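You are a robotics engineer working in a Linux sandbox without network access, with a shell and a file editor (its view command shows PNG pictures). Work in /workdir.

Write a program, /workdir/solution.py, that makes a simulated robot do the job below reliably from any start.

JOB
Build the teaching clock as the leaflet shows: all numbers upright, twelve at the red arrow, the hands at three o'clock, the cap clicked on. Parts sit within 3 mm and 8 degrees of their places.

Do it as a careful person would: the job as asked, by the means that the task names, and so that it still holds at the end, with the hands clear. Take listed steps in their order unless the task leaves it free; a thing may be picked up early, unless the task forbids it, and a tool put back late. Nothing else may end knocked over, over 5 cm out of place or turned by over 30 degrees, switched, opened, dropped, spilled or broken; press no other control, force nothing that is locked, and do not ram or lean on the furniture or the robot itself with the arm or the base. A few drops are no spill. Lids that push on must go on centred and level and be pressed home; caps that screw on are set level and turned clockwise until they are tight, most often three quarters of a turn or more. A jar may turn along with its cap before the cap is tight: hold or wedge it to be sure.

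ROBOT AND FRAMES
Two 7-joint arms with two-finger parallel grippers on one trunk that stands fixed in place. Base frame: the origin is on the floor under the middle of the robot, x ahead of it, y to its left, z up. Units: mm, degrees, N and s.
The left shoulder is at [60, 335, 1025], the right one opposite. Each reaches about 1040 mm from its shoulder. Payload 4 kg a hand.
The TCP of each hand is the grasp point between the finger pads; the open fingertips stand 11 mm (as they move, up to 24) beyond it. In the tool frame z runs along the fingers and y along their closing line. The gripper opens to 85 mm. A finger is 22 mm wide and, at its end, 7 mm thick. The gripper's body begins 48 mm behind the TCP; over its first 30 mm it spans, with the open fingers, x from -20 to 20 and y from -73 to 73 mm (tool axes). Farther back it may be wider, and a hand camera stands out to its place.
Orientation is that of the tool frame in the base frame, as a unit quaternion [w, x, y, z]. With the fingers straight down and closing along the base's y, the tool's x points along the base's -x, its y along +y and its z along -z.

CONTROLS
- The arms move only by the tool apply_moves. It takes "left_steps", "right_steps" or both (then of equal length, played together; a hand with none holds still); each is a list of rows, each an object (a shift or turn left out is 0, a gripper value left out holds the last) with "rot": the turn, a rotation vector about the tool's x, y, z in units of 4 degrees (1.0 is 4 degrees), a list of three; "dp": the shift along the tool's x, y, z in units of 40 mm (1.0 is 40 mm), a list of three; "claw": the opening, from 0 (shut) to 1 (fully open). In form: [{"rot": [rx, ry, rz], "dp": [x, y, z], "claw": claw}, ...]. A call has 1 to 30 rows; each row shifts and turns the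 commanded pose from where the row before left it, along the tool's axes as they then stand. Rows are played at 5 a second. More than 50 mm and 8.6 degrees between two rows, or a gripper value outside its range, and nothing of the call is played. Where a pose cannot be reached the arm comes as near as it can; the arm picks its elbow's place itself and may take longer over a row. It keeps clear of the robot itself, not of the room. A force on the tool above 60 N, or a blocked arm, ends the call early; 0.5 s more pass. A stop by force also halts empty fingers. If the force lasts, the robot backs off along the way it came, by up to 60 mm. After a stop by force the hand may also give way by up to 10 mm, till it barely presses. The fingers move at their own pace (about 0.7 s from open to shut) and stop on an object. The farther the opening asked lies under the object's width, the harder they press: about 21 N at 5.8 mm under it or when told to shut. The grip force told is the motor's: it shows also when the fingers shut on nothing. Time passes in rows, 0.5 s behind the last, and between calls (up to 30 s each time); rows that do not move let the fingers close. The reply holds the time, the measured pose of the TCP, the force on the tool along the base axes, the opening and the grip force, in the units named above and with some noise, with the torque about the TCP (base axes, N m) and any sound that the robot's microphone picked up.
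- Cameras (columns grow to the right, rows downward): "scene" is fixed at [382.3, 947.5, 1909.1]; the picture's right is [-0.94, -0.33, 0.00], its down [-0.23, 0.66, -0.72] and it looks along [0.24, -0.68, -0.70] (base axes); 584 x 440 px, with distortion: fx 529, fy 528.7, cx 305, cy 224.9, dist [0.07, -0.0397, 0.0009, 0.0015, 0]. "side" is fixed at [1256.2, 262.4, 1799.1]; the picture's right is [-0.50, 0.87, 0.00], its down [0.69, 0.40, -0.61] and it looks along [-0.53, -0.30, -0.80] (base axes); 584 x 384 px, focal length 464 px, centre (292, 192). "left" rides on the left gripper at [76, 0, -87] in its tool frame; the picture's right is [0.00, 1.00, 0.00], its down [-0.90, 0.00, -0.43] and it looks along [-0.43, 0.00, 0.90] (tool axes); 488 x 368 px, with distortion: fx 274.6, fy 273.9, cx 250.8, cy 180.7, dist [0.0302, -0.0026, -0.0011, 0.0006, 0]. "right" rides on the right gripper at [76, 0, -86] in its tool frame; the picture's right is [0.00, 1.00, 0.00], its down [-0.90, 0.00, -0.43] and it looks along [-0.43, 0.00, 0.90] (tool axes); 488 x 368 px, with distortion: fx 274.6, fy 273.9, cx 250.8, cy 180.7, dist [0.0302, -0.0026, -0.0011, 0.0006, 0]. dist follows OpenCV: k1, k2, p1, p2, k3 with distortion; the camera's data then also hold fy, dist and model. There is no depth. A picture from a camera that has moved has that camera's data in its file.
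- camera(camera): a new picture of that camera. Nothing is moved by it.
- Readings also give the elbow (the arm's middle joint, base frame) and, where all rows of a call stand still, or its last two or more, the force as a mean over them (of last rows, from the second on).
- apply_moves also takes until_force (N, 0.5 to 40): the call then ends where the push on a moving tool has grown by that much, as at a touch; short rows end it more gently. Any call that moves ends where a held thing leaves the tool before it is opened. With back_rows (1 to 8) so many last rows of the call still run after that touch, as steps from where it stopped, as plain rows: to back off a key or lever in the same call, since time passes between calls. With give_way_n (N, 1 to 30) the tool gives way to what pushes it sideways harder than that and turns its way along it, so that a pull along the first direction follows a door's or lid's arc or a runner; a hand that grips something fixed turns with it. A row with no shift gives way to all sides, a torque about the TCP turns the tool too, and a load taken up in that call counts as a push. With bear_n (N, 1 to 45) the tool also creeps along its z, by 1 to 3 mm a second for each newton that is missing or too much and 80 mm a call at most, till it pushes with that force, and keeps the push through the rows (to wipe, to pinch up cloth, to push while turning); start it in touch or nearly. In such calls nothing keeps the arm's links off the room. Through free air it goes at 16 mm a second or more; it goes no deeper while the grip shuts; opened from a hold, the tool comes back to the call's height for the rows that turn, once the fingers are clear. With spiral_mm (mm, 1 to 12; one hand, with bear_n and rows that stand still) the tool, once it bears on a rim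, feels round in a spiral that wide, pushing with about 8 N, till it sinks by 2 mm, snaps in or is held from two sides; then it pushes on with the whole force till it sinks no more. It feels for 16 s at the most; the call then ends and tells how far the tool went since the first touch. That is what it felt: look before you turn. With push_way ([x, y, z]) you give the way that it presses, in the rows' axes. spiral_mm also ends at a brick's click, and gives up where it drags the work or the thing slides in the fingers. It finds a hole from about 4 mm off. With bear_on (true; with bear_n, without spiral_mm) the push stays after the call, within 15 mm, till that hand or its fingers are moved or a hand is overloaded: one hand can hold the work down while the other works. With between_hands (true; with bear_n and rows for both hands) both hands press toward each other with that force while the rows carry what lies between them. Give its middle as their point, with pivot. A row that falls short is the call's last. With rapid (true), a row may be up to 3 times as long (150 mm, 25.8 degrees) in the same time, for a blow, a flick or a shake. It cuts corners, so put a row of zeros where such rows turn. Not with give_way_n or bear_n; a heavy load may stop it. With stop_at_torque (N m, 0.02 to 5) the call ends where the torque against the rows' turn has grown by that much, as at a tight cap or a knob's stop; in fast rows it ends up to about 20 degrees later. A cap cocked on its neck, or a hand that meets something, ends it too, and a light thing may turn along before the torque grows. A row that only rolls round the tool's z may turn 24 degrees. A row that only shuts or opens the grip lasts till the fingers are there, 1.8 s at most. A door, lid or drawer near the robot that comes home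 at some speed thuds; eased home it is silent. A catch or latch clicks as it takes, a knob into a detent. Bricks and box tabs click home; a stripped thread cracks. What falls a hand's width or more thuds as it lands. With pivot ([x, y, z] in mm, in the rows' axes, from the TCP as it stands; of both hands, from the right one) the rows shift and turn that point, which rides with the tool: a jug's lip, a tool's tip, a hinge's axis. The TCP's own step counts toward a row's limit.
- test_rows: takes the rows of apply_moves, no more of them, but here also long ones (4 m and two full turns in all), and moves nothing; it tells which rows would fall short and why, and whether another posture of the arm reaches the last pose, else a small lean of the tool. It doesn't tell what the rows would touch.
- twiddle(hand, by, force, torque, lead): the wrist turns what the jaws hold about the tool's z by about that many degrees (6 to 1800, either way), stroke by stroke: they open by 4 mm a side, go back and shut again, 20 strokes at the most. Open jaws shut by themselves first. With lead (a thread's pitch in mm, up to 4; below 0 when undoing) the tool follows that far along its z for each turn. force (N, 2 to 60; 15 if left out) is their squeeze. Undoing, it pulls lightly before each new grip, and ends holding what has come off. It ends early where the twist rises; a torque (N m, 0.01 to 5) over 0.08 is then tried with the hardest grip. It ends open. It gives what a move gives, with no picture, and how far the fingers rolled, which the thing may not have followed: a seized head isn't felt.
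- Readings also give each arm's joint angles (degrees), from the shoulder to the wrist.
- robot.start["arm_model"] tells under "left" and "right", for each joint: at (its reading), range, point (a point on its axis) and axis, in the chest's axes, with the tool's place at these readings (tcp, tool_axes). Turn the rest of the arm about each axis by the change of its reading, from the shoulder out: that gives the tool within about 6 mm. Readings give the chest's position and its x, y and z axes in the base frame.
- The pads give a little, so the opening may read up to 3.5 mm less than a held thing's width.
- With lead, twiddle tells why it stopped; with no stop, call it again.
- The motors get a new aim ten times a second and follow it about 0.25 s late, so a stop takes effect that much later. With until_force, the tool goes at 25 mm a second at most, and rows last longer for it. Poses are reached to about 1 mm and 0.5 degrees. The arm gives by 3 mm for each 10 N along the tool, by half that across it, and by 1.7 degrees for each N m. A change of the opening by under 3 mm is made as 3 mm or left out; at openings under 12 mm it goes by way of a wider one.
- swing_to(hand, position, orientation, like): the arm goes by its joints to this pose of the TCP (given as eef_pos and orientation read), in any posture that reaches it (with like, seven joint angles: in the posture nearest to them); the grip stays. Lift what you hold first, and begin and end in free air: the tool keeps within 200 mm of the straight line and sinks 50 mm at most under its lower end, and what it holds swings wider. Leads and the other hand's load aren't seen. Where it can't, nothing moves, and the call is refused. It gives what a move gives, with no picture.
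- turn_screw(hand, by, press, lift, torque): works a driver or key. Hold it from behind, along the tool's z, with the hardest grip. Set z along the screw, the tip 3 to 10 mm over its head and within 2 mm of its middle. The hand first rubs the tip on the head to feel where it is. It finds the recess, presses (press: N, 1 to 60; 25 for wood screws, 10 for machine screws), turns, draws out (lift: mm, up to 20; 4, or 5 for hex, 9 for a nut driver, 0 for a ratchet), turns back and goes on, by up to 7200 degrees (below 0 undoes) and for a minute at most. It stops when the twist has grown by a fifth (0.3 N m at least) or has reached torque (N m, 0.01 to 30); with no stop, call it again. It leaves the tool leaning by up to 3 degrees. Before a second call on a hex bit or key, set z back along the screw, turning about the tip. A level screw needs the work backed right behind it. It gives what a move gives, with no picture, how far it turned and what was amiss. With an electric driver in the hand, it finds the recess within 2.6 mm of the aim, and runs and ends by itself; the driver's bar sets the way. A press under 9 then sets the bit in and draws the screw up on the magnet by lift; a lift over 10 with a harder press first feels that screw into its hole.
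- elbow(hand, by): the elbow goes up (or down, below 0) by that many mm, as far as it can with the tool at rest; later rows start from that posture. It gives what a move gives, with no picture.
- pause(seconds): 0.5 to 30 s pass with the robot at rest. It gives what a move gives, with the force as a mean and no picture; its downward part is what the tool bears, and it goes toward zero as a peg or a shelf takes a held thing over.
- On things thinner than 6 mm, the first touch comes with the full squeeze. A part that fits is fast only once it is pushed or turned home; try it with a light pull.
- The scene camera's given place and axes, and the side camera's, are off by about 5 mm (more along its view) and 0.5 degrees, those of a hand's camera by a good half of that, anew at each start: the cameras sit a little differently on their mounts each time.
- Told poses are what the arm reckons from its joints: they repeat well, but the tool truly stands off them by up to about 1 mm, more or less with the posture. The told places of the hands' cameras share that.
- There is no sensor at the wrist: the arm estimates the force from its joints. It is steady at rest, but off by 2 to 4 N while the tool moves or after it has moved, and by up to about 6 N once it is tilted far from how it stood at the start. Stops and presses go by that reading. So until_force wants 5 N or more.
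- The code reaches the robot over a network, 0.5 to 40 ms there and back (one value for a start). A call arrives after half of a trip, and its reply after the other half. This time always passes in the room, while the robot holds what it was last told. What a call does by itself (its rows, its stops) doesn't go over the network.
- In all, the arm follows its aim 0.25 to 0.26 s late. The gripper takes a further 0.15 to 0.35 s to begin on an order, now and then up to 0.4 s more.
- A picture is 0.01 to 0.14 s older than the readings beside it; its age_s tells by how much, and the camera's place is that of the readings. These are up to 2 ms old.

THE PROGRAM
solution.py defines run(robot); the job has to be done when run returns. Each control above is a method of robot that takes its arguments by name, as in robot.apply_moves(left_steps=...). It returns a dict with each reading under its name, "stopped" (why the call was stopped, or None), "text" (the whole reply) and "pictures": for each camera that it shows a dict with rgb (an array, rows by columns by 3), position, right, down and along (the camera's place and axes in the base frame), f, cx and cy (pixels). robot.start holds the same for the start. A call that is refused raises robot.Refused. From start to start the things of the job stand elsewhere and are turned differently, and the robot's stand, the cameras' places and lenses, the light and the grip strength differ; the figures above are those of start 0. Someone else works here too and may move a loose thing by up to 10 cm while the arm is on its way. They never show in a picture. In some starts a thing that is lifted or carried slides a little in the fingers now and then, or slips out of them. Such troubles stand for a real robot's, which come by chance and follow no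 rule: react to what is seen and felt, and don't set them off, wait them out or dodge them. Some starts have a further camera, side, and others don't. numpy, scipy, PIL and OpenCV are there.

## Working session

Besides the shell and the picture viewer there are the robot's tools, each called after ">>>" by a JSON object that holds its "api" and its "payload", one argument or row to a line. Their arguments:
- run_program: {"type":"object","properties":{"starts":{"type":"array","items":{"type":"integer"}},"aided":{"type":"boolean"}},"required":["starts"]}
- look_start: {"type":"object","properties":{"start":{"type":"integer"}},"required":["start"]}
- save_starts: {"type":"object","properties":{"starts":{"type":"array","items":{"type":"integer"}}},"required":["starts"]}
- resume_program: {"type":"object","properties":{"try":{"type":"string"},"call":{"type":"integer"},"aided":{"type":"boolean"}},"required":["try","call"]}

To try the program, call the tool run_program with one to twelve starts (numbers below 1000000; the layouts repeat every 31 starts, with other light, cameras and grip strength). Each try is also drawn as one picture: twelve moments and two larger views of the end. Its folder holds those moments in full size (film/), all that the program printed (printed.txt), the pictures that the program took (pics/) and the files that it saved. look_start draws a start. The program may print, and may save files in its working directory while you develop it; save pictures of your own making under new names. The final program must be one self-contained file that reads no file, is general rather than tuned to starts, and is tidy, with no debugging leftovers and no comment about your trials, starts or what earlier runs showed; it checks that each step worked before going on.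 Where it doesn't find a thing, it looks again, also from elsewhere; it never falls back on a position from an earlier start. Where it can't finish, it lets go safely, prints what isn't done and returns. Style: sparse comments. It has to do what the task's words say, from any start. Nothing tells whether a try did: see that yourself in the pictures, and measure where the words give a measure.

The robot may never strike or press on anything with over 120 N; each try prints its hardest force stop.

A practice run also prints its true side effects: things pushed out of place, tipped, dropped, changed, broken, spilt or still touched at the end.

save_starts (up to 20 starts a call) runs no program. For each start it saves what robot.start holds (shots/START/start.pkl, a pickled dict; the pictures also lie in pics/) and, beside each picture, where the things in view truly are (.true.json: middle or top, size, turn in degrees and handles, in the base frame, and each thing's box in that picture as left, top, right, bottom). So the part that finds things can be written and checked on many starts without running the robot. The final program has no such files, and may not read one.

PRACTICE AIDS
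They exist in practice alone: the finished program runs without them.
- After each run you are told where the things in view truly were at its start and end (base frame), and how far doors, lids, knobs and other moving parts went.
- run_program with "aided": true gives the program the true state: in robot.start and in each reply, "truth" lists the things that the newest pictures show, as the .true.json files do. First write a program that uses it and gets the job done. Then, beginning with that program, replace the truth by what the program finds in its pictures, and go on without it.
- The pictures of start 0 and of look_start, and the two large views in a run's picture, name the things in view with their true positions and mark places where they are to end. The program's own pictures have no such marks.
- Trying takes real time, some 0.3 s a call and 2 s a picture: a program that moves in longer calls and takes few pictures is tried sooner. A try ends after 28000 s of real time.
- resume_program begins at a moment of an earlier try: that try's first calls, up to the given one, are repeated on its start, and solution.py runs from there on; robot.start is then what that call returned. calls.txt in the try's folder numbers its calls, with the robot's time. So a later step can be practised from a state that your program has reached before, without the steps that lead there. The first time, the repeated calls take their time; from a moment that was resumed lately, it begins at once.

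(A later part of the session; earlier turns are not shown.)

```bash
cd /workdir; f(){ awk "/===== $2 /,/===== $3/" runs/013_start$1/dev.txt | cut -c1-150 | tr -s ' ' | head -${4:-30}; echo; }; f 0 "block 12" hour 26; f 1 "block 9" "block 10" 34; f 1 "block 11" "block 12" 22; f 2 "block 8" "block 9" 4;  f 2 "block 4" "block 5" 100 | tail -24
```

```text
[833 #547] ===== block 12 (resume call 547)
[838 #551] inspect block 12 0.72 0.95 True 0 [719.4 207.9 862.5] tilt 90 ('blue', array([719.4, 208.6, 861.2]))
[838 #551] PLAN block 12 left w26 tilt 90 lean 0->0 cost 10.5 tip [-4. -0. -2.] rest
[848 #553] hover 0.84 [-0.4 0.7 0. 0. 0. 0. ]
[858 #561] held 0.72 [-0.2 0.2 0.1 0.1 0.1 0.2] open 26.10
[858 #561] face True [-0.8 0.8 0. ]
[860 #563] held 0.71 [-0. 0. 0.1 -0. 0.1 0.1] open 26.10
[860 #563] near face [ 0. -0.1 -0. -0. -0. -0. ]
[872 #572] inspect block 12 0.73 0.97 True 0 [652.1 65.4 884.3] tilt 90 ('blue', array([651.6, 65.3, 883.3]))
[872 #572] PLAN block 12 left w26 tilt 90 lean 50->40 cost 7.3 tip [ 2.6 0. -0.9] rest
[880 #574] hover 0.28 [ 0.1 -0.1 -0. -0. -0. 0. ]
[880 #574] PRINT The block 12 needs another try: it no longer lies where it was seen.
[886 #579] inspect block 12 0.71 0.94 True 0 [652.2 65.2 883.7] tilt 90 ('blue', array([652.1, 65.4, 884.3]))
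[886 #579] PLAN block 12 left w26 tilt 90 lean 50->40 cost 7.3 tip [ 2.6 0. -0.9] rest
[897 #581] hover 0.30 [ 1. 0.5 0. -0. -0. 0. ]
[897 #581] PRINT The block 12 needs another try: it no longer lies where it was seen.
[904 #586] inspect block 12 0.70 0.94 True 0 [652.3 65. 883.9] tilt 90 ('blue', array([652.2, 65.2, 883.7]))
[904 #586] PLAN block 12 left w26 tilt 90 lean 50->40 cost 7.3 tip [ 2.6 0. -0.9] rest
[914 #588] hover 0.25 [ 0.4 0.5 0. 0. -0. -0. ]
[914 #588] PRINT The block 12 needs another try: it no longer lies where it was seen.
[920 #593] inspect block 12 0.70 0.93 True 0 [652. 65.3 883.8] tilt 90 ('blue', array([652.3, 65. , 883.9]))
[920 #593] PLAN block 12 left w26 tilt 90 lean 40->50 cost 7.4 tip [-3.1 -0. 1.4] rest
[928 #595] hover 0.89 [-0.4 0. 0. -0. 0. 0. ]
[940 #603] held 0.51 [ 0.6 0.1 0.2 0.2 0.3 -0.2] open 26.10
[940 #603] face True [1.8 0.7 0.2]
[941 #605] held 0.37 [ 0.3 0.1 -0. -0.1 0.1 0.2] open 26.10

[664 #448] ===== block 9 (resume call 448)
[683 #457] inspect block 9 0.88 1.11 True 0 [491.2 516. 862.1] tilt 90 ('green', array([491.4, 516.8, 865.9]))
[683 #457] PLAN block 9 right w26 tilt 90 lean 60->30 cost 8.3 tip [-0. 2. 5.5] rest
[704 #462] PRINT The block 9 needs another try: the arm does not get to its place.
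[725 #473] inspect block 9 0.89 1.13 True 0 [491.3 515.6 862.6] tilt 90 ('green', array([491.2, 516. , 862.1]))
[725 #473] PLAN block 9 right w26 tilt 90 lean 60->30 cost 9.1 tip [0. 0. 8.] rest
[746 #478] PRINT The block 9 needs another try: the arm does not get to its place.
[767 #488] inspect block 9 0.88 1.11 True 0 [491.3 515.7 862.7] tilt 90 ('green', array([491.3, 515.6, 862.6]))
[767 #488] PLAN block 9 right w26 tilt 90 lean 60->30 cost 9.1 tip [0. 0. 8.] rest
[785 #492] hover 0.79 [-0.1 1.1 0. -0. 0. 0. ]
[796 #500] held 0.57 [ 0.3 -0.2 -0.4 -0.3 -0.2 0.1] open 25.90
[796 #500] face True [ 0.2 0.4 -0.1]
[798 #502] held 0.59 [ 0.3 0. -0.5 -0.2 -0.2 -0.1] open 25.90
[798 #502] near face [-0.2 -0.3 0.5 0. 0. -0. ]
[810 #511] inspect block 9 0.96 1.22 True 0 [603. 121.8 885.1] tilt 0 ('green', array([603.4, 121.2, 884.5]))
[810 #511] PLAN block 9 left w26 tilt 0 lean 0->0 cost 0.5 tip [0. 0. 0.] FINAL
[813 #513] hover 0.97 [-0.2 -1.3 -0. 0. -0. -0. ]
[822 #521] held 0.71 [ 0.1 0.3 0.3 -0.1 -0.2 0.2] open 25.90
[822 #521] face True [-0.1 -1. -0.1]
[825 #523] held 0.56 [-0.2 -0.1 0.1 -0.1 -0.3 0.4] open 25.90
[825 #523] near face [-0.2 -0.5 -0.4 0. 0. 0.1]
[829 #528] insert block 9 [ 0.4 -0.2 0.7 0.1 0.1 -0.1]
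[832 #531] seated block 9 0.92
[832 #531] ===== block 10 (resume call 531)

[867 #562] ===== block 11 (resume call 562)
[872 #566] inspect block 11 0.80 1.06 True 0 [630.3 -36.9 871.6] tilt 0 ('blue', array([630.2, -35.4, 871.7]))
[872 #566] PLAN block 11 left w32 tilt 0 lean 0->0 cost 0.9 tip [0. 0. 0.] FINAL
[878 #568] hover 0.94 [ 0.8 0.7 0. 0. -0. 0. ]
[890 #576] held 0.62 [-3.6 0.4 4.8 -0.6 15.9 -0.4] open 31.80
[890 #576] face True [ 0.2 0.1 -0. ]
[891 #578] held 0.54 [0. 0.1 0. 0.1 0.1 0.1] open 31.80
[891 #578] near face [ 0. 0.5 -0.5 0. 0. -0.1]
[896 #583] insert block 11 [-0.7 0.5 5.2 -0.1 0. 0. ]
[896 #584] stop: stopped in row 3 (left hand): it sank and bears again, or is held from two sides; the commanded pose is now the measured one
[896 #584] text: the left tool went since the first touch: [0.5, 0.8, -5.9]
[898 #584] spiral [-0.2 0.9 -1.1 0.1 0.6 0.4]
[900 #587] seated block 11 0.35
[902 #589] face True [ 0.1 -0.3 -0.1]
[902 #589] seated block 11 0.17
[904 #591] face True [-0.4 -0.4 0.1]
[904 #591] seated block 11 0.40
[906 #593] face True [-0.3 -0.3 -0.1]
[906 #593] seated block 11 0.39
[906 #593] PRINT The block 11 needs another try: it is not seen in its place.
[925 #604] inspect block 11 0.67 0.93 True 0 [706. 204.6 877.1] tilt 18 ('blue', array([706.1, 206.5, 873.9]))
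[925 #604] PLAN block 11 left w32 tilt 18 lean 8->10 cost 0.9 tip [0. 0. 2.] FINAL

[678 #425] ===== block 8 (resume call 425)
[687 #430] inspect block 8 0.93 1.18 True 0 [ 687.1 -400.1 872.4] tilt 0 ('green', array([ 687.2, -400.3, 871.8]))
[687 #430] PRINT The block 8 needs another try: no grasp is free and within reach.
[698 #436] inspect block 8 0.93 1.18 True 0 [ 687.1 -400.1 872.5] tilt 0 ('green', array([ 687.1, -400.1, 872.4]))

[416 #268] PLAN block 4 left w28 tilt 0 lean 10->10 cost 1.3 tip [-0. 0.7 2.1] FINAL
[422 #270] hover 0.84 [ 0.3 0.3 -0. -0. 0. 0. ]
[431 #278] held 0.39 [ 0. -0.1 -0. -0.1 0.3 -0. ] open 28.10
[431 #278] face True [-0.2 -0. -0. ]
[434 #282] stop: stopped in row 7 (left hand): the held thing left the tool; the commanded pose is now the measured one
[436 #282] PRINT The block 4 needs another try: it is not seen in the fingers.
[442 #287] inspect None ('yellow', array([656.6, 131. , 872.2]))
[467 #311] stock hour hand 0.86 [714. 204. 864.] | hour hand 0.75 [ 771. -857. 866.] | block 6 1.13 [ 574. -293. 867.] | block 5 0.96 [639. 407. 870
[483 #315] inspect block 4 0.89 1.05 True 0 [601.4 59.5 884.9] tilt 90 ('yellow', array([602.5, 55.5, 875.4]))
[483 #315] PLAN block 4 left w32 tilt 90 lean 40->50 cost 8.5 tip [-1.5 -2.7 -0.6] rest
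[501 #318] hover 0.86 [-0.3 -1.9 -0. -0. 0. 0. ]
[511 #326] held 0.42 [-0.3 -0.1 0.1 0.1 -0.1 -0.1] open 32.30
[511 #326] face True [-1.4 -0.3 0. ]
[520 #331] PRINT The block 4 needs another try: it sits so in the fingers that they would touch the clock.
[532 #338] inspect block 4 0.85 1.06 True 0 [601. 59.2 885.5] tilt 90 ('yellow', array([601.1, 59.6, 884.4]))
[532 #338] PRINT The block 4 needs another try: no grasp is free and within reach.
[549 #343] inspect block 4 0.86 1.03 True 0 [601.1 59.2 884.7] tilt 90 ('yellow', array([601. , 59.2, 885.5]))
[549 #343] PRINT The block 4 needs another try: no grasp is free and within reach.
[564 #348] inspect block 4 0.82 1.03 True 0 [600.8 59.1 885.1] tilt 90 ('yellow', array([601.1, 59.2, 884.7]))
[564 #348] PRINT The block 4 needs another try: no grasp is free and within reach.
[579 #353] inspect block 4 0.90 1.10 True 0 [601.1 59.3 885.1] tilt 90 ('yellow', array([600.8, 59.1, 885.1]))
[579 #353] PRINT The block 4 needs another try: no grasp is free and within reach.
[590 #354] ===== block 5 (resume call 354)
```

```bash
cd /workdir && ls && wc -l src/*.py
```

```text
build.sh
clock.py
dev.py
ds.py
ed.py
ex1.py
ex2.py
ex_base.py
ex_collect.py
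geo1.py
geo2.py
geo3.py
lg.py
mont.py
pics
replay.py
rl.py
runs
shots
solution.py
src
start0
t1.py
t10.py
t11.py
t12.py
t13.py
t14.py
t15.py
t16.py
t17.py
t18.py
t19.py
t2.py
t20.py
t21.py
t22.py
t23.py
t24.py
t3.py
t4.py
t5.py
t6.py
t7.py
t8.py
t9.py
tmp
truthtab.py
  118 src/a_geom.py
   62 src/b_view.py
  150 src/c_dial.py
  169 src/d_parts.py
  283 src/e_see.py
  187 src/f_arm.py
  165 src/g_bench.py
   73 src/h_plan.py
  437 src/i_job.py
 1644 total
```

```bash
cd /workdir && cat src/a_geom.py src/b_view.py src/c_dial.py src/d_parts.py
```

```text
"""Builds the teaching clock in the leaflet's order: blocks 1 to 12, hour hand, minute hand, cap.

Poses are 4 x 4 matrices in the base frame; lengths are in mm and angles in degrees.
"""
import cv2
import numpy as np
from scipy.optimize import least_squares
from scipy.spatial import ConvexHull
from scipy.spatial.transform import Rotation

UP = np.array([0.0, 0.0, 1.0])
DOWNWARD = np.diag([1.0, -1.0, -1.0])

# The clock face. Its frame lies on the dial, with y toward twelve.
BENCH_HEIGHT = 850.0
FACE_RADIUS, FACE_HEIGHT, DIAL_RADIUS = 124.0, 21.0, 73.2
POCKET_RING, POCKET_DEPTH = 95.0, 10.0
AXLE_RADIUS, AXLE_HEIGHT = 4.0, 34.5
BOARD_SIZE, BOARD_HEIGHT = np.array([226.0, 262.0]), 9.0

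# The hand: how far the fingertips stand beyond the TCP, the full opening, and the opening beyond a part's width.
FINGERTIP, FULL_OPENING = 24.0, 85.0
LEEWAY = 11.0


class Trouble(Exception):
    """A step did not work out."""


class Lost(Trouble):
    """A part is nowhere to be seen."""


# ---------------------------------------------------------------- geometry

def norm(v):
    return np.linalg.norm(v, axis=-1)


def unit(v):
    return v / np.maximum(norm(v), 1e-9)[..., None]


def dot(a, b):
    return (a * b).sum(-1)


def wrap(angle):
    return (angle + 180) % 360 - 180


def angle_between(a, b):
    return np.degrees(np.arccos(np.clip(dot(unit(a), unit(b)), -1, 1)))


def rotation(vector):
    vector = np.asarray(vector, float)
    matrix = Rotation.from_rotvec(vector.reshape(-1, 3), degrees=True).as_matrix()
    return matrix.reshape(vector.shape[:-1] + (3, 3))


def rotvec(matrix):
    return Rotation.from_matrix(matrix).as_rotvec(degrees=True)


def yawed(angle):
    return rotation(np.multiply.outer(angle, UP))


def frame(R=np.eye(3), p=(0, 0, 0)):
    p = np.asarray(p, float)
    T = np.zeros(np.broadcast_shapes(R.shape[:-2], p.shape[:-1]) + (4, 4))
    T[..., :3, :3], T[..., :3, 3], T[..., 3, 3] = R, p, 1
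    return T


def inverse(T):
    return np.linalg.inv(T)


def origin(T):
    return T[..., :3, 3]


def carry(T, points):
    return points @ np.swapaxes(T[..., :3, :3], -1, -2) + T[..., None, :3, 3]


def shifted(T, by):
    return frame(T[..., :3, :3], origin(T) + by)


def nudged(T, step):
    """T shifted by step[:3] and turned about its own origin by step[3:]."""
    return frame(rotation(step[..., 3:]) @ T[..., :3, :3], origin(T) + step[..., :3])


def offset(T, reference):
    """The step that nudges the reference onto T."""
    turn = rotvec(T[..., :3, :3] @ np.swapaxes(reference[..., :3, :3], -1, -2))
    return np.concatenate([origin(T) - origin(reference), turn], -1)


def aligning(a, b):
    """The least rotation that takes direction a to direction b."""
    return rotation(unit(np.cross(a, b) + [1e-7, 0, 0]) * angle_between(a, b)[..., None])


def polar(radius, angle, z=0.0):
    """Points at a clockwise angle from the y axis."""
    a = np.radians(angle)
    return np.stack(np.broadcast_arrays(radius * np.sin(a), radius * np.cos(a), z), -1)


def lattice(*axes):
    return np.stack(np.meshgrid(*axes, indexing="ij"), -1).astype(float)


# ---------------------------------------------------------------- pictures

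class Lens:
    """A camera's calibration: the error of its told pose, in its own frame."""

    def __init__(self):
        self.error = np.eye(4)


class View:
    """A picture with its distortion taken out."""

    def __init__(self, picture, lens):
        self.lens = lens
        self.focal, self.centre = picture["f"], np.array([picture["cx"], picture["cy"]])
        self.size = picture["rgb"].shape[1::-1]
        ideal = np.array([[self.focal, 0, picture["cx"]], [0, self.focal, picture["cy"]], [0, 0, 1]])
        real = ideal.copy()
        real[1, 1] = picture.get("fy", self.focal)
        distortion = np.array(picture.get("dist", np.zeros(5)), float)
        maps = cv2.initUndistortRectifyMap(real, distortion, None, ideal, self.size, cv2.CV_32FC1)
        self.rgb = cv2.remap(picture["rgb"].astype(np.float32), *maps, cv2.INTER_CUBIC,
                             borderMode=cv2.BORDER_REPLICATE).clip(1, 255)
        axes = np.column_stack([picture[k] for k in ("right", "down", "along")])
        self.told = frame(Rotation.from_matrix(axes).as_matrix(), picture["position"])
        self.masks = colour_masks(self.rgb)

    @property
    def pose(self):
        return self.told @ self.lens.error

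    @property
    def eye(self):
        return origin(self.pose)

    def project(self, points):
        pose = self.pose
        local = (points - origin(pose)) @ pose[:3, :3]
        return local[..., :2] / np.maximum(local[..., 2:], 1e-3) * self.focal + self.centre

    def rays(self, pixels):
        flat = (np.asarray(pixels, float) - self.centre) / self.focal
        return np.concatenate([flat, np.ones_like(flat[..., :1])], -1)

    def ground(self, pixels, height):
        """Where the pixels' rays meet a level plane."""
        rays = self.rays(pixels) @ self.pose[:3, :3].T
        return self.eye + rays * ((height - self.eye[2]) / np.minimum(rays[..., 2:], -1e-3))

    def colours(self, points):
        return sample(self.rgb, self.project(points))


def sample(image, pixels):
    """Bilinear values of an image; not a number outside it."""
    flat = np.clip(pixels, -9, 9999).reshape(-1, 2).astype(np.float32)
    padded = np.zeros((-(-max(len(flat), 1) // 1024) * 1024, 2), np.float32)
    padded[:len(flat)] = flat
    values = cv2.remap(image, padded.reshape(-1, 1024, 2), None, cv2.INTER_LINEAR, borderValue=(np.nan,) * 4)
    return values.reshape(len(padded), -1)[:len(flat)].reshape(pixels.shape[:-1] + image.shape[2:])


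# ---------------------------------------------------------------- the clock face in pictures

def rough_face(view, height, slack=6.0, usual_turn=None):
    """Looks for a white disc in a wooden ring and for its red arrow; gives the face's pose or None."""
    below = view.ground([view.centre], height)[0]
    reach = np.arange(-330, 331, 3)
    points = lattice(reach, reach, [0])[:, :, 0] + below
    rgb = view.colours(points)
    seen = np.isfinite(rgb[..., 0]).astype(np.float32)
    white = np.nan_to_num(rgb.min(-1)) / np.percentile(view.rgb.min(-1), 99)
    radius = norm(lattice(*[np.arange(-120, 121, 3)] * 2))
    means = []
    for inner, outer in ((10, 45), (52, 69), (78, 118)):
        ring = ((radius > inner) & (radius < outer)).astype(np.float32)
        share, total = (cv2.filter2D(a, -1, ring / ring.sum(), borderType=cv2.BORDER_CONSTANT)
                        for a in (seen, white.astype(np.float32)))
        means.append(np.where(share > 0.7, total / np.maximum(share, 0.1), np.nan))
    score = np.nan_to_num(means[1] - means[2]) * (means[0] > 0.6)
    for _ in range(3):
        peak = np.unravel_index(score.argmax(), score.shape)
        if score[peak] < 0.15:
            break
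        centre = points[peak]
        score[norm(points - centre) < 60] = 0
        centre = centre_dial(view, centre)
        turn = arrow_turn(view, centre)
        turn = usual_turn if turn is None else turn
        face = None if turn is None else locate_face(view, frame(turn, centre), slack, enough=50)
        if face is not None:
            return face
    return None


def arrow_turn(view, centre):
    """The turn of the face that the red arrow gives: a red patch on the dial with no red around it."""
    angles = np.arange(0, 360, 1.0)
    rgb = view.colours(centre + polar(np.array([52, 55, 61, 63, 65, 67, 76, 79]), angles[:, None]))
    red = np.nan_to_num((rgb[..., 0] - 1.6 * rgb[..., 1]) / (rgb[..., 0] + 20) * 5).clip(0, 1)
    arrow, beyond = (sum(np.roll(red[:, rings].mean(1), k) for k in range(-4, 5))
                     for rings in ([2, 3, 4, 5], [0, 1, 6, 7]))
    score = arrow - 2 * beyond - np.roll(arrow, 11) - np.roll(arrow, -11)
    if score.max() < 2:
        return None
    near = score.argmax() + np.arange(-7, 8)
    return yawed(-np.average(near, weights=red[near % 360, 2:6].sum(1)))


def centre_dial(view, centre):
    """Moves a rough middle of the dial to that of the circle where white turns to wood."""
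    angles, radii = np.arange(0, 360, 4.0), np.arange(60, 88, 0.5)
    for _ in range(3):
        blue = view.colours(centre + polar(radii, angles[:, None]))[..., 2]
        fall = np.nan_to_num(blue[:, :-6] - blue[:, 6:])
        clear = fall.max(1) > 0.5 * np.percentile(fall.max(1), 80)
        radius, ways = radii[fall.argmax(1) + 3][clear], polar(1, angles[clear])[:, :2]
        if clear.sum() > 20:
            fit = least_squares(lambda x: ways @ x[:2] + x[2] - radius, [0, 0, DIAL_RADIUS], loss="cauchy")
            centre = centre + np.r_[fit.x[:2], 0]
    return centre


def dial_marks(view, face):
    """Pixels on the dial's rim and on its minute ticks, with the ticks' angles."""
    angles, across = np.arange(3, 360, 6.0), np.linspace(-4, 4, 33)
    rgb = np.nan_to_num(view.colours(carry(face, polar(DIAL_RADIUS + across, angles[:, None]))))
    white, wood = rgb[:, :4].mean(1), rgb[:, -4:].mean(1)
    share = (rgb[..., 2] - wood[:, 2:]) / np.maximum(white - wood, 1)[:, 2:]
    radius = DIAL_RADIUS - 4.125 + 0.25 * share.sum(1)
    good = ((white[:, 2] > 1.25 * wood[:, 2] + 5) & (white[:, 2] > 0.7 * white[:, 2].max())
            & (wood[:, 0] > 0.45 * white[:, 0]) & (wood[:, 1] > 0.55 * wood[:, 0])
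            & (abs(radius - DIAL_RADIUS) < 3.2) & (rgb.min((1, 2)) > 0))
    rim = view.project(carry(face, polar(radius, angles)))[good]

    angles, across = np.arange(6, 360, 6.0), np.linspace(-2.6, 2.6, 27)
    strips = polar(np.linspace(66.5, 70, 6), (angles[:, None] + across)[..., None])
    rgb = np.nan_to_num(view.colours(carry(face, strips))).mean(2)
    grey = rgb[..., :2].mean(-1)
    paper = np.maximum(grey[:, :3].mean(1), grey[:, -3:].mean(1))
    ink = paper[:, None] - grey
    ink = (ink - 0.3 * ink.max(1, keepdims=True)).clip(1e-6)
    middle = (ink * across).sum(1) / ink.sum(1)
    good = ((np.minimum(grey[:, 0], grey[:, -1]) > 0.85 * paper) & (ink.max(1) > 0.025 * paper)
            & (rgb[:, [0, -1], 2].min(1) > 0.7 * rgb[..., 2].max()))
    ticks = view.project(carry(face, polar(68.25, angles + middle)))[good]
    return rim, ticks, angles[good]


def dial_errors(view, face, marks):
    """How far, in pixels, the marks lie from where that pose of the face puts them."""
    rim, ticks, angles = marks
    camera = inverse(face) @ view.pose
    rays = view.rays(np.vstack([rim, ticks])) @ camera[:3, :3].T
    depth = -camera[2, 3] / rays[:, 2]
    points = origin(camera) + rays * depth[:, None]
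    radial = norm(points[:len(rim)]) - DIAL_RADIUS
    sideways = dot(points[len(rim):], polar(1, angles + 90))
    return np.concatenate([radial, sideways]) * view.focal / depth


def locate_face(view, guess, slack=0.8, enough=24):
    """Refines the face's pose from one picture; slack is the doubt about its height."""
    def level(x):
        return nudged(guess, np.r_[x[:3], 0, 0, x[3]])

    def errors(x):
        return np.r_[dial_errors(view, level(x), marks), x[2] / slack, 0.02 * x]

    x = np.zeros(4)
    for _ in range(5):
        marks = dial_marks(view, level(x))
        if len(marks[0]) < 6:
            return None
        x, before = least_squares(errors, x, loss="cauchy", f_scale=0.5).x, x
        if norm(x - before) < 0.1:
            break
    fitting = abs(errors(x)[:-5]) < 0.8
    if fitting.sum() < max(enough, 0.7 * len(fitting)) or fitting[len(marks[0]):].sum() < 8:
        return None
    return level(x)


def calibrate(lens, views, face, height=None):
    """Solves for the error of the camera's mount and for the face's pose from several pictures."""
    marks = []
    for view in views:
        seen = locate_face(view, face, slack=4.0)
        if seen is None:
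            seen = rough_face(view, face[2, 3])
        if seen is not None:
            marks.append((view, dial_marks(view, seen)))
    if len(marks) < 3:
        raise Trouble("the dial is not seen well enough to calibrate the camera")

    def posed(x):
        lens.error = nudged(np.eye(4), x[:6])
        return nudged(face, np.r_[x[6:9], 0, 0, x[9]])

    def errors(x):
        pose = posed(x)
        touched = 0 if height is None else 30 * (pose[2, 3] - height)
        fits = [dial_errors(view, pose, m) for view, m in marks]
        return np.concatenate([np.tanh(np.concatenate(fits) / 3) * 3, x[:3] / 2, x[3:6] * 5, [touched]])

    start = np.r_[offset(lens.error, np.eye(4)), np.zeros(4)]
    fit = least_squares(errors, start)
    if np.median(abs(fit.fun)) > 0.6:
        raise Trouble("the pictures of the dial do not agree")
    return posed(fit.x)


# ---------------------------------------------------------------- the parts

COLOURS = ("red", "yellow", "green", "blue", "black")
DIGITS = """
..++##++.. ...++#+... ..++##++.. ...+##++.. .....+##+. .+#####++. ...+###+.. .+######+. ...++++... ...++++...
.+######.. ..+####... .+######+. .+######+. ....+###+. .########. ..######+. +########+ .+######+. ..#####+..
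.+##++##+. .+#####... .###++###. .###++###. ....####+. .###+++++. .+###+##+. .+++++###+ .###++###. .#######+.
.##+..###. .##+##+... .##+..+##. .##+..+##. ...+####+. .##+...... .###..+++. ......+##. .##+..+##. .##+..###.
+##+..+##. .+..##+... .++...+##. ..+...+##. ..+##+##+. .##+...... .##+...... ......##+. .##+..+##. +##...+##.
+##+..+##+ ....##+... ......###. ......###. ..+#++##+. .###+##+.. +##+++++.. .....+##.. .###..###. +##...+##+
+##+..+##+ ....###... .....+##+. ....+###+. .+##.+##+. .#######+. +#######+. ....+##+.. .+######+. +##+..+##+
+##+..+##+ ....###... ....+###.. ...+###+.. .+#+..##+. .########. +###++###. ....+##... .+######+. .###++###+
+##+..+##+ ....###... ...+###... ....++##+. +##+.+##+. .+++..+##+ +##+..+##+ ...+##+... .+##++##+. .+#######+
+##+..+##+ ....###... ..+###.... ......+##+ +##++####+ ......+##+ +##+..+##+ ...+##.... .##+..+##+ ..++#++##+
+##+..+##. ....###... .+###..... .++....##+ ########## ......+##+ +##+..+##+ ...###.... +##+..+##+ ......+##.
.##+.+###. ....###... .###+..... +##+..+##+ ++++#####+ +##+..+##+ .###..+##+ ...##+.... +##+..+##+ .++...+##.
.+######+. ..++###++. +####++++. .###++###. .....+##+. .###++###. .+#######. ..+##+.... .###++###. .###++##+.
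..+####+.. .########+ +########+ .+######+. ......##+. .+######+. ..+#####+. ..+##+.... .+######+. .+#####+..
...++++... .+#######+ +#######+. ..++##++.. ......+++. ..+####+.. ...++#++.. ..+#+..... ..+####+.. ..+###+...
"""


def slab(outline, low, high):
    return np.vstack([np.c_[outline, np.full(len(outline), z)] for z in (low, high)])


def circle(radius, corners=24):
    return polar(radius, np.arange(corners) * 360 / corners)[:, :2]


def oblong(x, y):
    return np.array([[x, y], [x, -y], [-x, -y], [-x, y]], float)


def filled(piece, step):
    """Points throughout a convex piece."""
    points = lattice(*[np.linspace(low, high, int((high - low) / step) + 2)
                       for low, high in zip(piece.min(0), piece.max(0))]).reshape(-1, 3)
    planes = ConvexHull(piece).equations
    return np.vstack([piece, points[(points @ planes[:, :3].T + planes[:, 3] < 0.01).all(1)]])


class Part:
    """A part's shape as convex pieces; z is up and y toward twelve when it sits in the clock.

    Twins are turns that keep the shape and only move the mark; spins change nothing at all.
    It stands on any of its bases, and goes home to its seat by a straight stroke from above.
    """

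    twins = spins = np.eye(3)[None]
    bases = [-UP]
    mark = None

    def __init__(self, name, colour, pieces, seat, stroke):
        self.name, self.colour, self.pieces, self.stroke = name, colour, pieces, stroke
        self.seats = seat @ frame(self.spins)
        self.corners = np.vstack(pieces)
        self.middle = (self.corners.min(0) + self.corners.max(0)) / 2
        self.points = np.vstack([filled(piece, 4) for piece in pieces])
        self.grasps, self.widths, self.risks = np.zeros((0, 4, 4)), np.zeros(0), np.zeros(0)

    def add_grasps(self, closing, width, flat, heights, backs=(0,), risk=0.0):
        """Tool poses round one closing line, with the fingertips ending near the part's axis.

        Flat gives the half sizes of the faces that the pads meet.
        """
        upward = UP if abs(closing[2]) < 0.5 else polar(1, 0)
        across = np.cross(upward, closing)
        turns = rotation(np.outer(np.arange(0, 360, 10), closing)) @ np.column_stack([across, closing, -upward])
        grasps = np.concatenate([frame(turns, height * upward - (FINGERTIP + back) * turns[:, :, 2])
                                 for height in heights for back in backs])
        patch = lattice(*[np.linspace(-half, half, 12) for half in flat]).reshape(-1, 2) @ [across, upward]
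        x, _, z = np.moveaxis(carry(inverse(grasps), patch), -1, 0)
        area = ((abs(x) < 10.5) & (z < FINGERTIP - 0.5)).mean(1) * 4 * max(flat[0], 10) * flat[1]
        x, y, z = np.moveaxis(carry(inverse(grasps), self.points), -1, 0)
        fouled = (abs(x) < 12.5) & (abs(y) > width / 2 + 0.5) & (z < FINGERTIP + 1.2) | (z < -25)
        good = (area > 70) & ~fouled.any(1)
        self.grasps = np.concatenate([self.grasps, grasps[good]])
        self.widths = np.r_[self.widths, np.full(good.sum(), width)]
        self.risks = np.r_[self.risks, risk + (110 / area[good]) ** 2]

    def levelled(self, pose):
        """The pose turned the least way to rest on a face, and the angle of that turn."""
        bases = pose[:3, :3] @ np.hstack(self.twins @ np.transpose(self.bases))
        lowest = bases[:, bases[2].argmin()]
        return frame(aligning(lowest, -UP) @ pose[:3, :3], origin(pose)), angle_between(lowest, -UP)


class Block(Part):
    def __init__(self, number):
        hexagon = number % 3 == 1
        if hexagon:
            outline, foot, top = (circle(16.1 - inset, 6) for inset in (0, 2.3, 1.1))
            sides, group = polar(1, np.arange(30, 360, 60)), "D6"
        else:
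            x, y, group = (10.5, 16, "D2") if number % 3 == 2 else (13, 13, "O")
            outline, foot, top = (oblong(x - inset, y - inset) for inset in (0, 2, 1))
            sides = polar(1, np.arange(0, 360, 90))
        body = np.vstack([slab(outline, -11, 12), slab(foot, -13, -11), slab(top, 12, 13)])
        seat = frame(p=polar(POCKET_RING, 30 * number, 13 - POCKET_DEPTH))
        colour = COLOURS[(number - 1) // 3]
        super().__init__(f"block {number}", colour, [body], seat, POCKET_DEPTH)
        self.twins, self.bases = Rotation.create_group(group).as_matrix(), [-UP, *sides]

        halves = (outline @ sides[:, :2].T).max(0)
        points = lattice(np.arange(-8.25, 8.3, 0.75), np.arange(-11.25, 11.3, 0.75), [13]).reshape(-1, 3)
        points = points[(points @ sides.T < halves - 2).all(1)]
        ink = sample(numeral(number), points[:, :2] * [10, -10] + 119.5)
        self.mark = points, -ink if colour == "yellow" else ink

        heights, backs = np.arange(-4, 11, 2), (-4, 0, 4)
        for side, half, other in zip(sides, halves, np.roll(halves, 1)):
            self.add_grasps(side, 2 * half, (8 if hexagon else other, 12), heights, backs)
        for corner in polar(1, np.arange(0, 360, 60)) if hexagon else []:
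            self.add_grasps(corner, 32, (2, 12), heights, backs, risk=1.5)
        for end in (UP, -UP):
            self.add_grasps(end, 26, (9.5, 11), (-3, 0, 3), backs)


class Pointer(Part):
    """A hand of the clock. It shows the time with either side up."""

    bases = [-UP, UP]

    def __init__(self, name, colour, length, half, angle, level):
        blade = np.array([[0, length], [half, length - 14], [half, 0], [-half, 0], [-half, length - 14]])
        tail = np.array([[5, 0], [8, -23], [-8, -23], [-5, 0]])
        pieces = [slab(circle(12), -6, 6), slab(blade, -3.8, -2.3), slab(tail, -3.8, -2.3)]
        super().__init__(name, colour, pieces, frame(yawed(-angle), UP * (level + 6)), AXLE_HEIGHT - level)
        self.seats = self.seats @ frame(rotation([[0, 0, 0], [0, 180, 0]]))
        for closing in polar(1, np.arange(22.5, 360, 45)):
            self.add_grasps(closing, 23.2, (4.6, 6), np.arange(-4, 5, 1), (-3, 0), risk=0.5 * closing[1] ** 2)


class Cap(Part):
    twins, spins = np.array([np.eye(3), DOWNWARD]), yawed(np.arange(0, 360, 15))
    bases = [-UP, polar(1, 0), polar(1, 180)]

    def __init__(self):
        body = np.vstack([slab(circle(10), -8, 5.5), slab(circle(6), 6, 7.2), slab(circle(2), 6, 8)])
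        super().__init__("cap", "black", [body], frame(p=UP * 33), AXLE_HEIGHT - 25)
        points = polar(np.array([[1], [2.5], [6], [7.5]]), np.arange(0, 360, 20), -8).reshape(-1, 3)
        self.mark = points, 1.0 * (norm(points[:, :2]) > AXLE_RADIUS)
        for closing in polar(1, np.array([90, 270])):
            self.add_grasps(closing, 20, (2, 7), np.arange(-6, 5, 1.5), (-5, -2.5, 0, 2.5))

    def levelled(self, pose):
        axis = pose[:3, 2]
        level = unit(axis * ([0, 0, 1] if abs(axis[2]) > 0.7 else [1, 1, 0]))
        return frame(aligning(axis, level) @ pose[:3, :3], origin(pose)), angle_between(axis, level) / 3


def numeral(number):
    """An underlined number as it is printed on a block, at ten pixels to the mm."""
    font = np.float32([[".+#".index(c) for c in row] for row in DIGITS.split()]).reshape(15, 10, 10)
    glyphs = np.hstack([font[:, int(digit)] for digit in str(number)])
    width, height = (120, 156) if number < 10 else (176, 114)
    top, left = 106 - height // 2, 120 - width // 2
    ink = np.zeros((240, 240), np.float32)
    ink[top:top + height, left:left + width] = cv2.resize(glyphs, (width, height))
    ink[200:218, 55:185] = 2
    return cv2.GaussianBlur(ink, (0, 0), 6)


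def all_parts():
    hands = [Pointer("hour hand", "red", 46, 8, 90, 0), Pointer("minute hand", "blue", 69, 5, 0, 12)]
    return [Block(number) for number in range(1, 13)] + hands + [Cap()]
```

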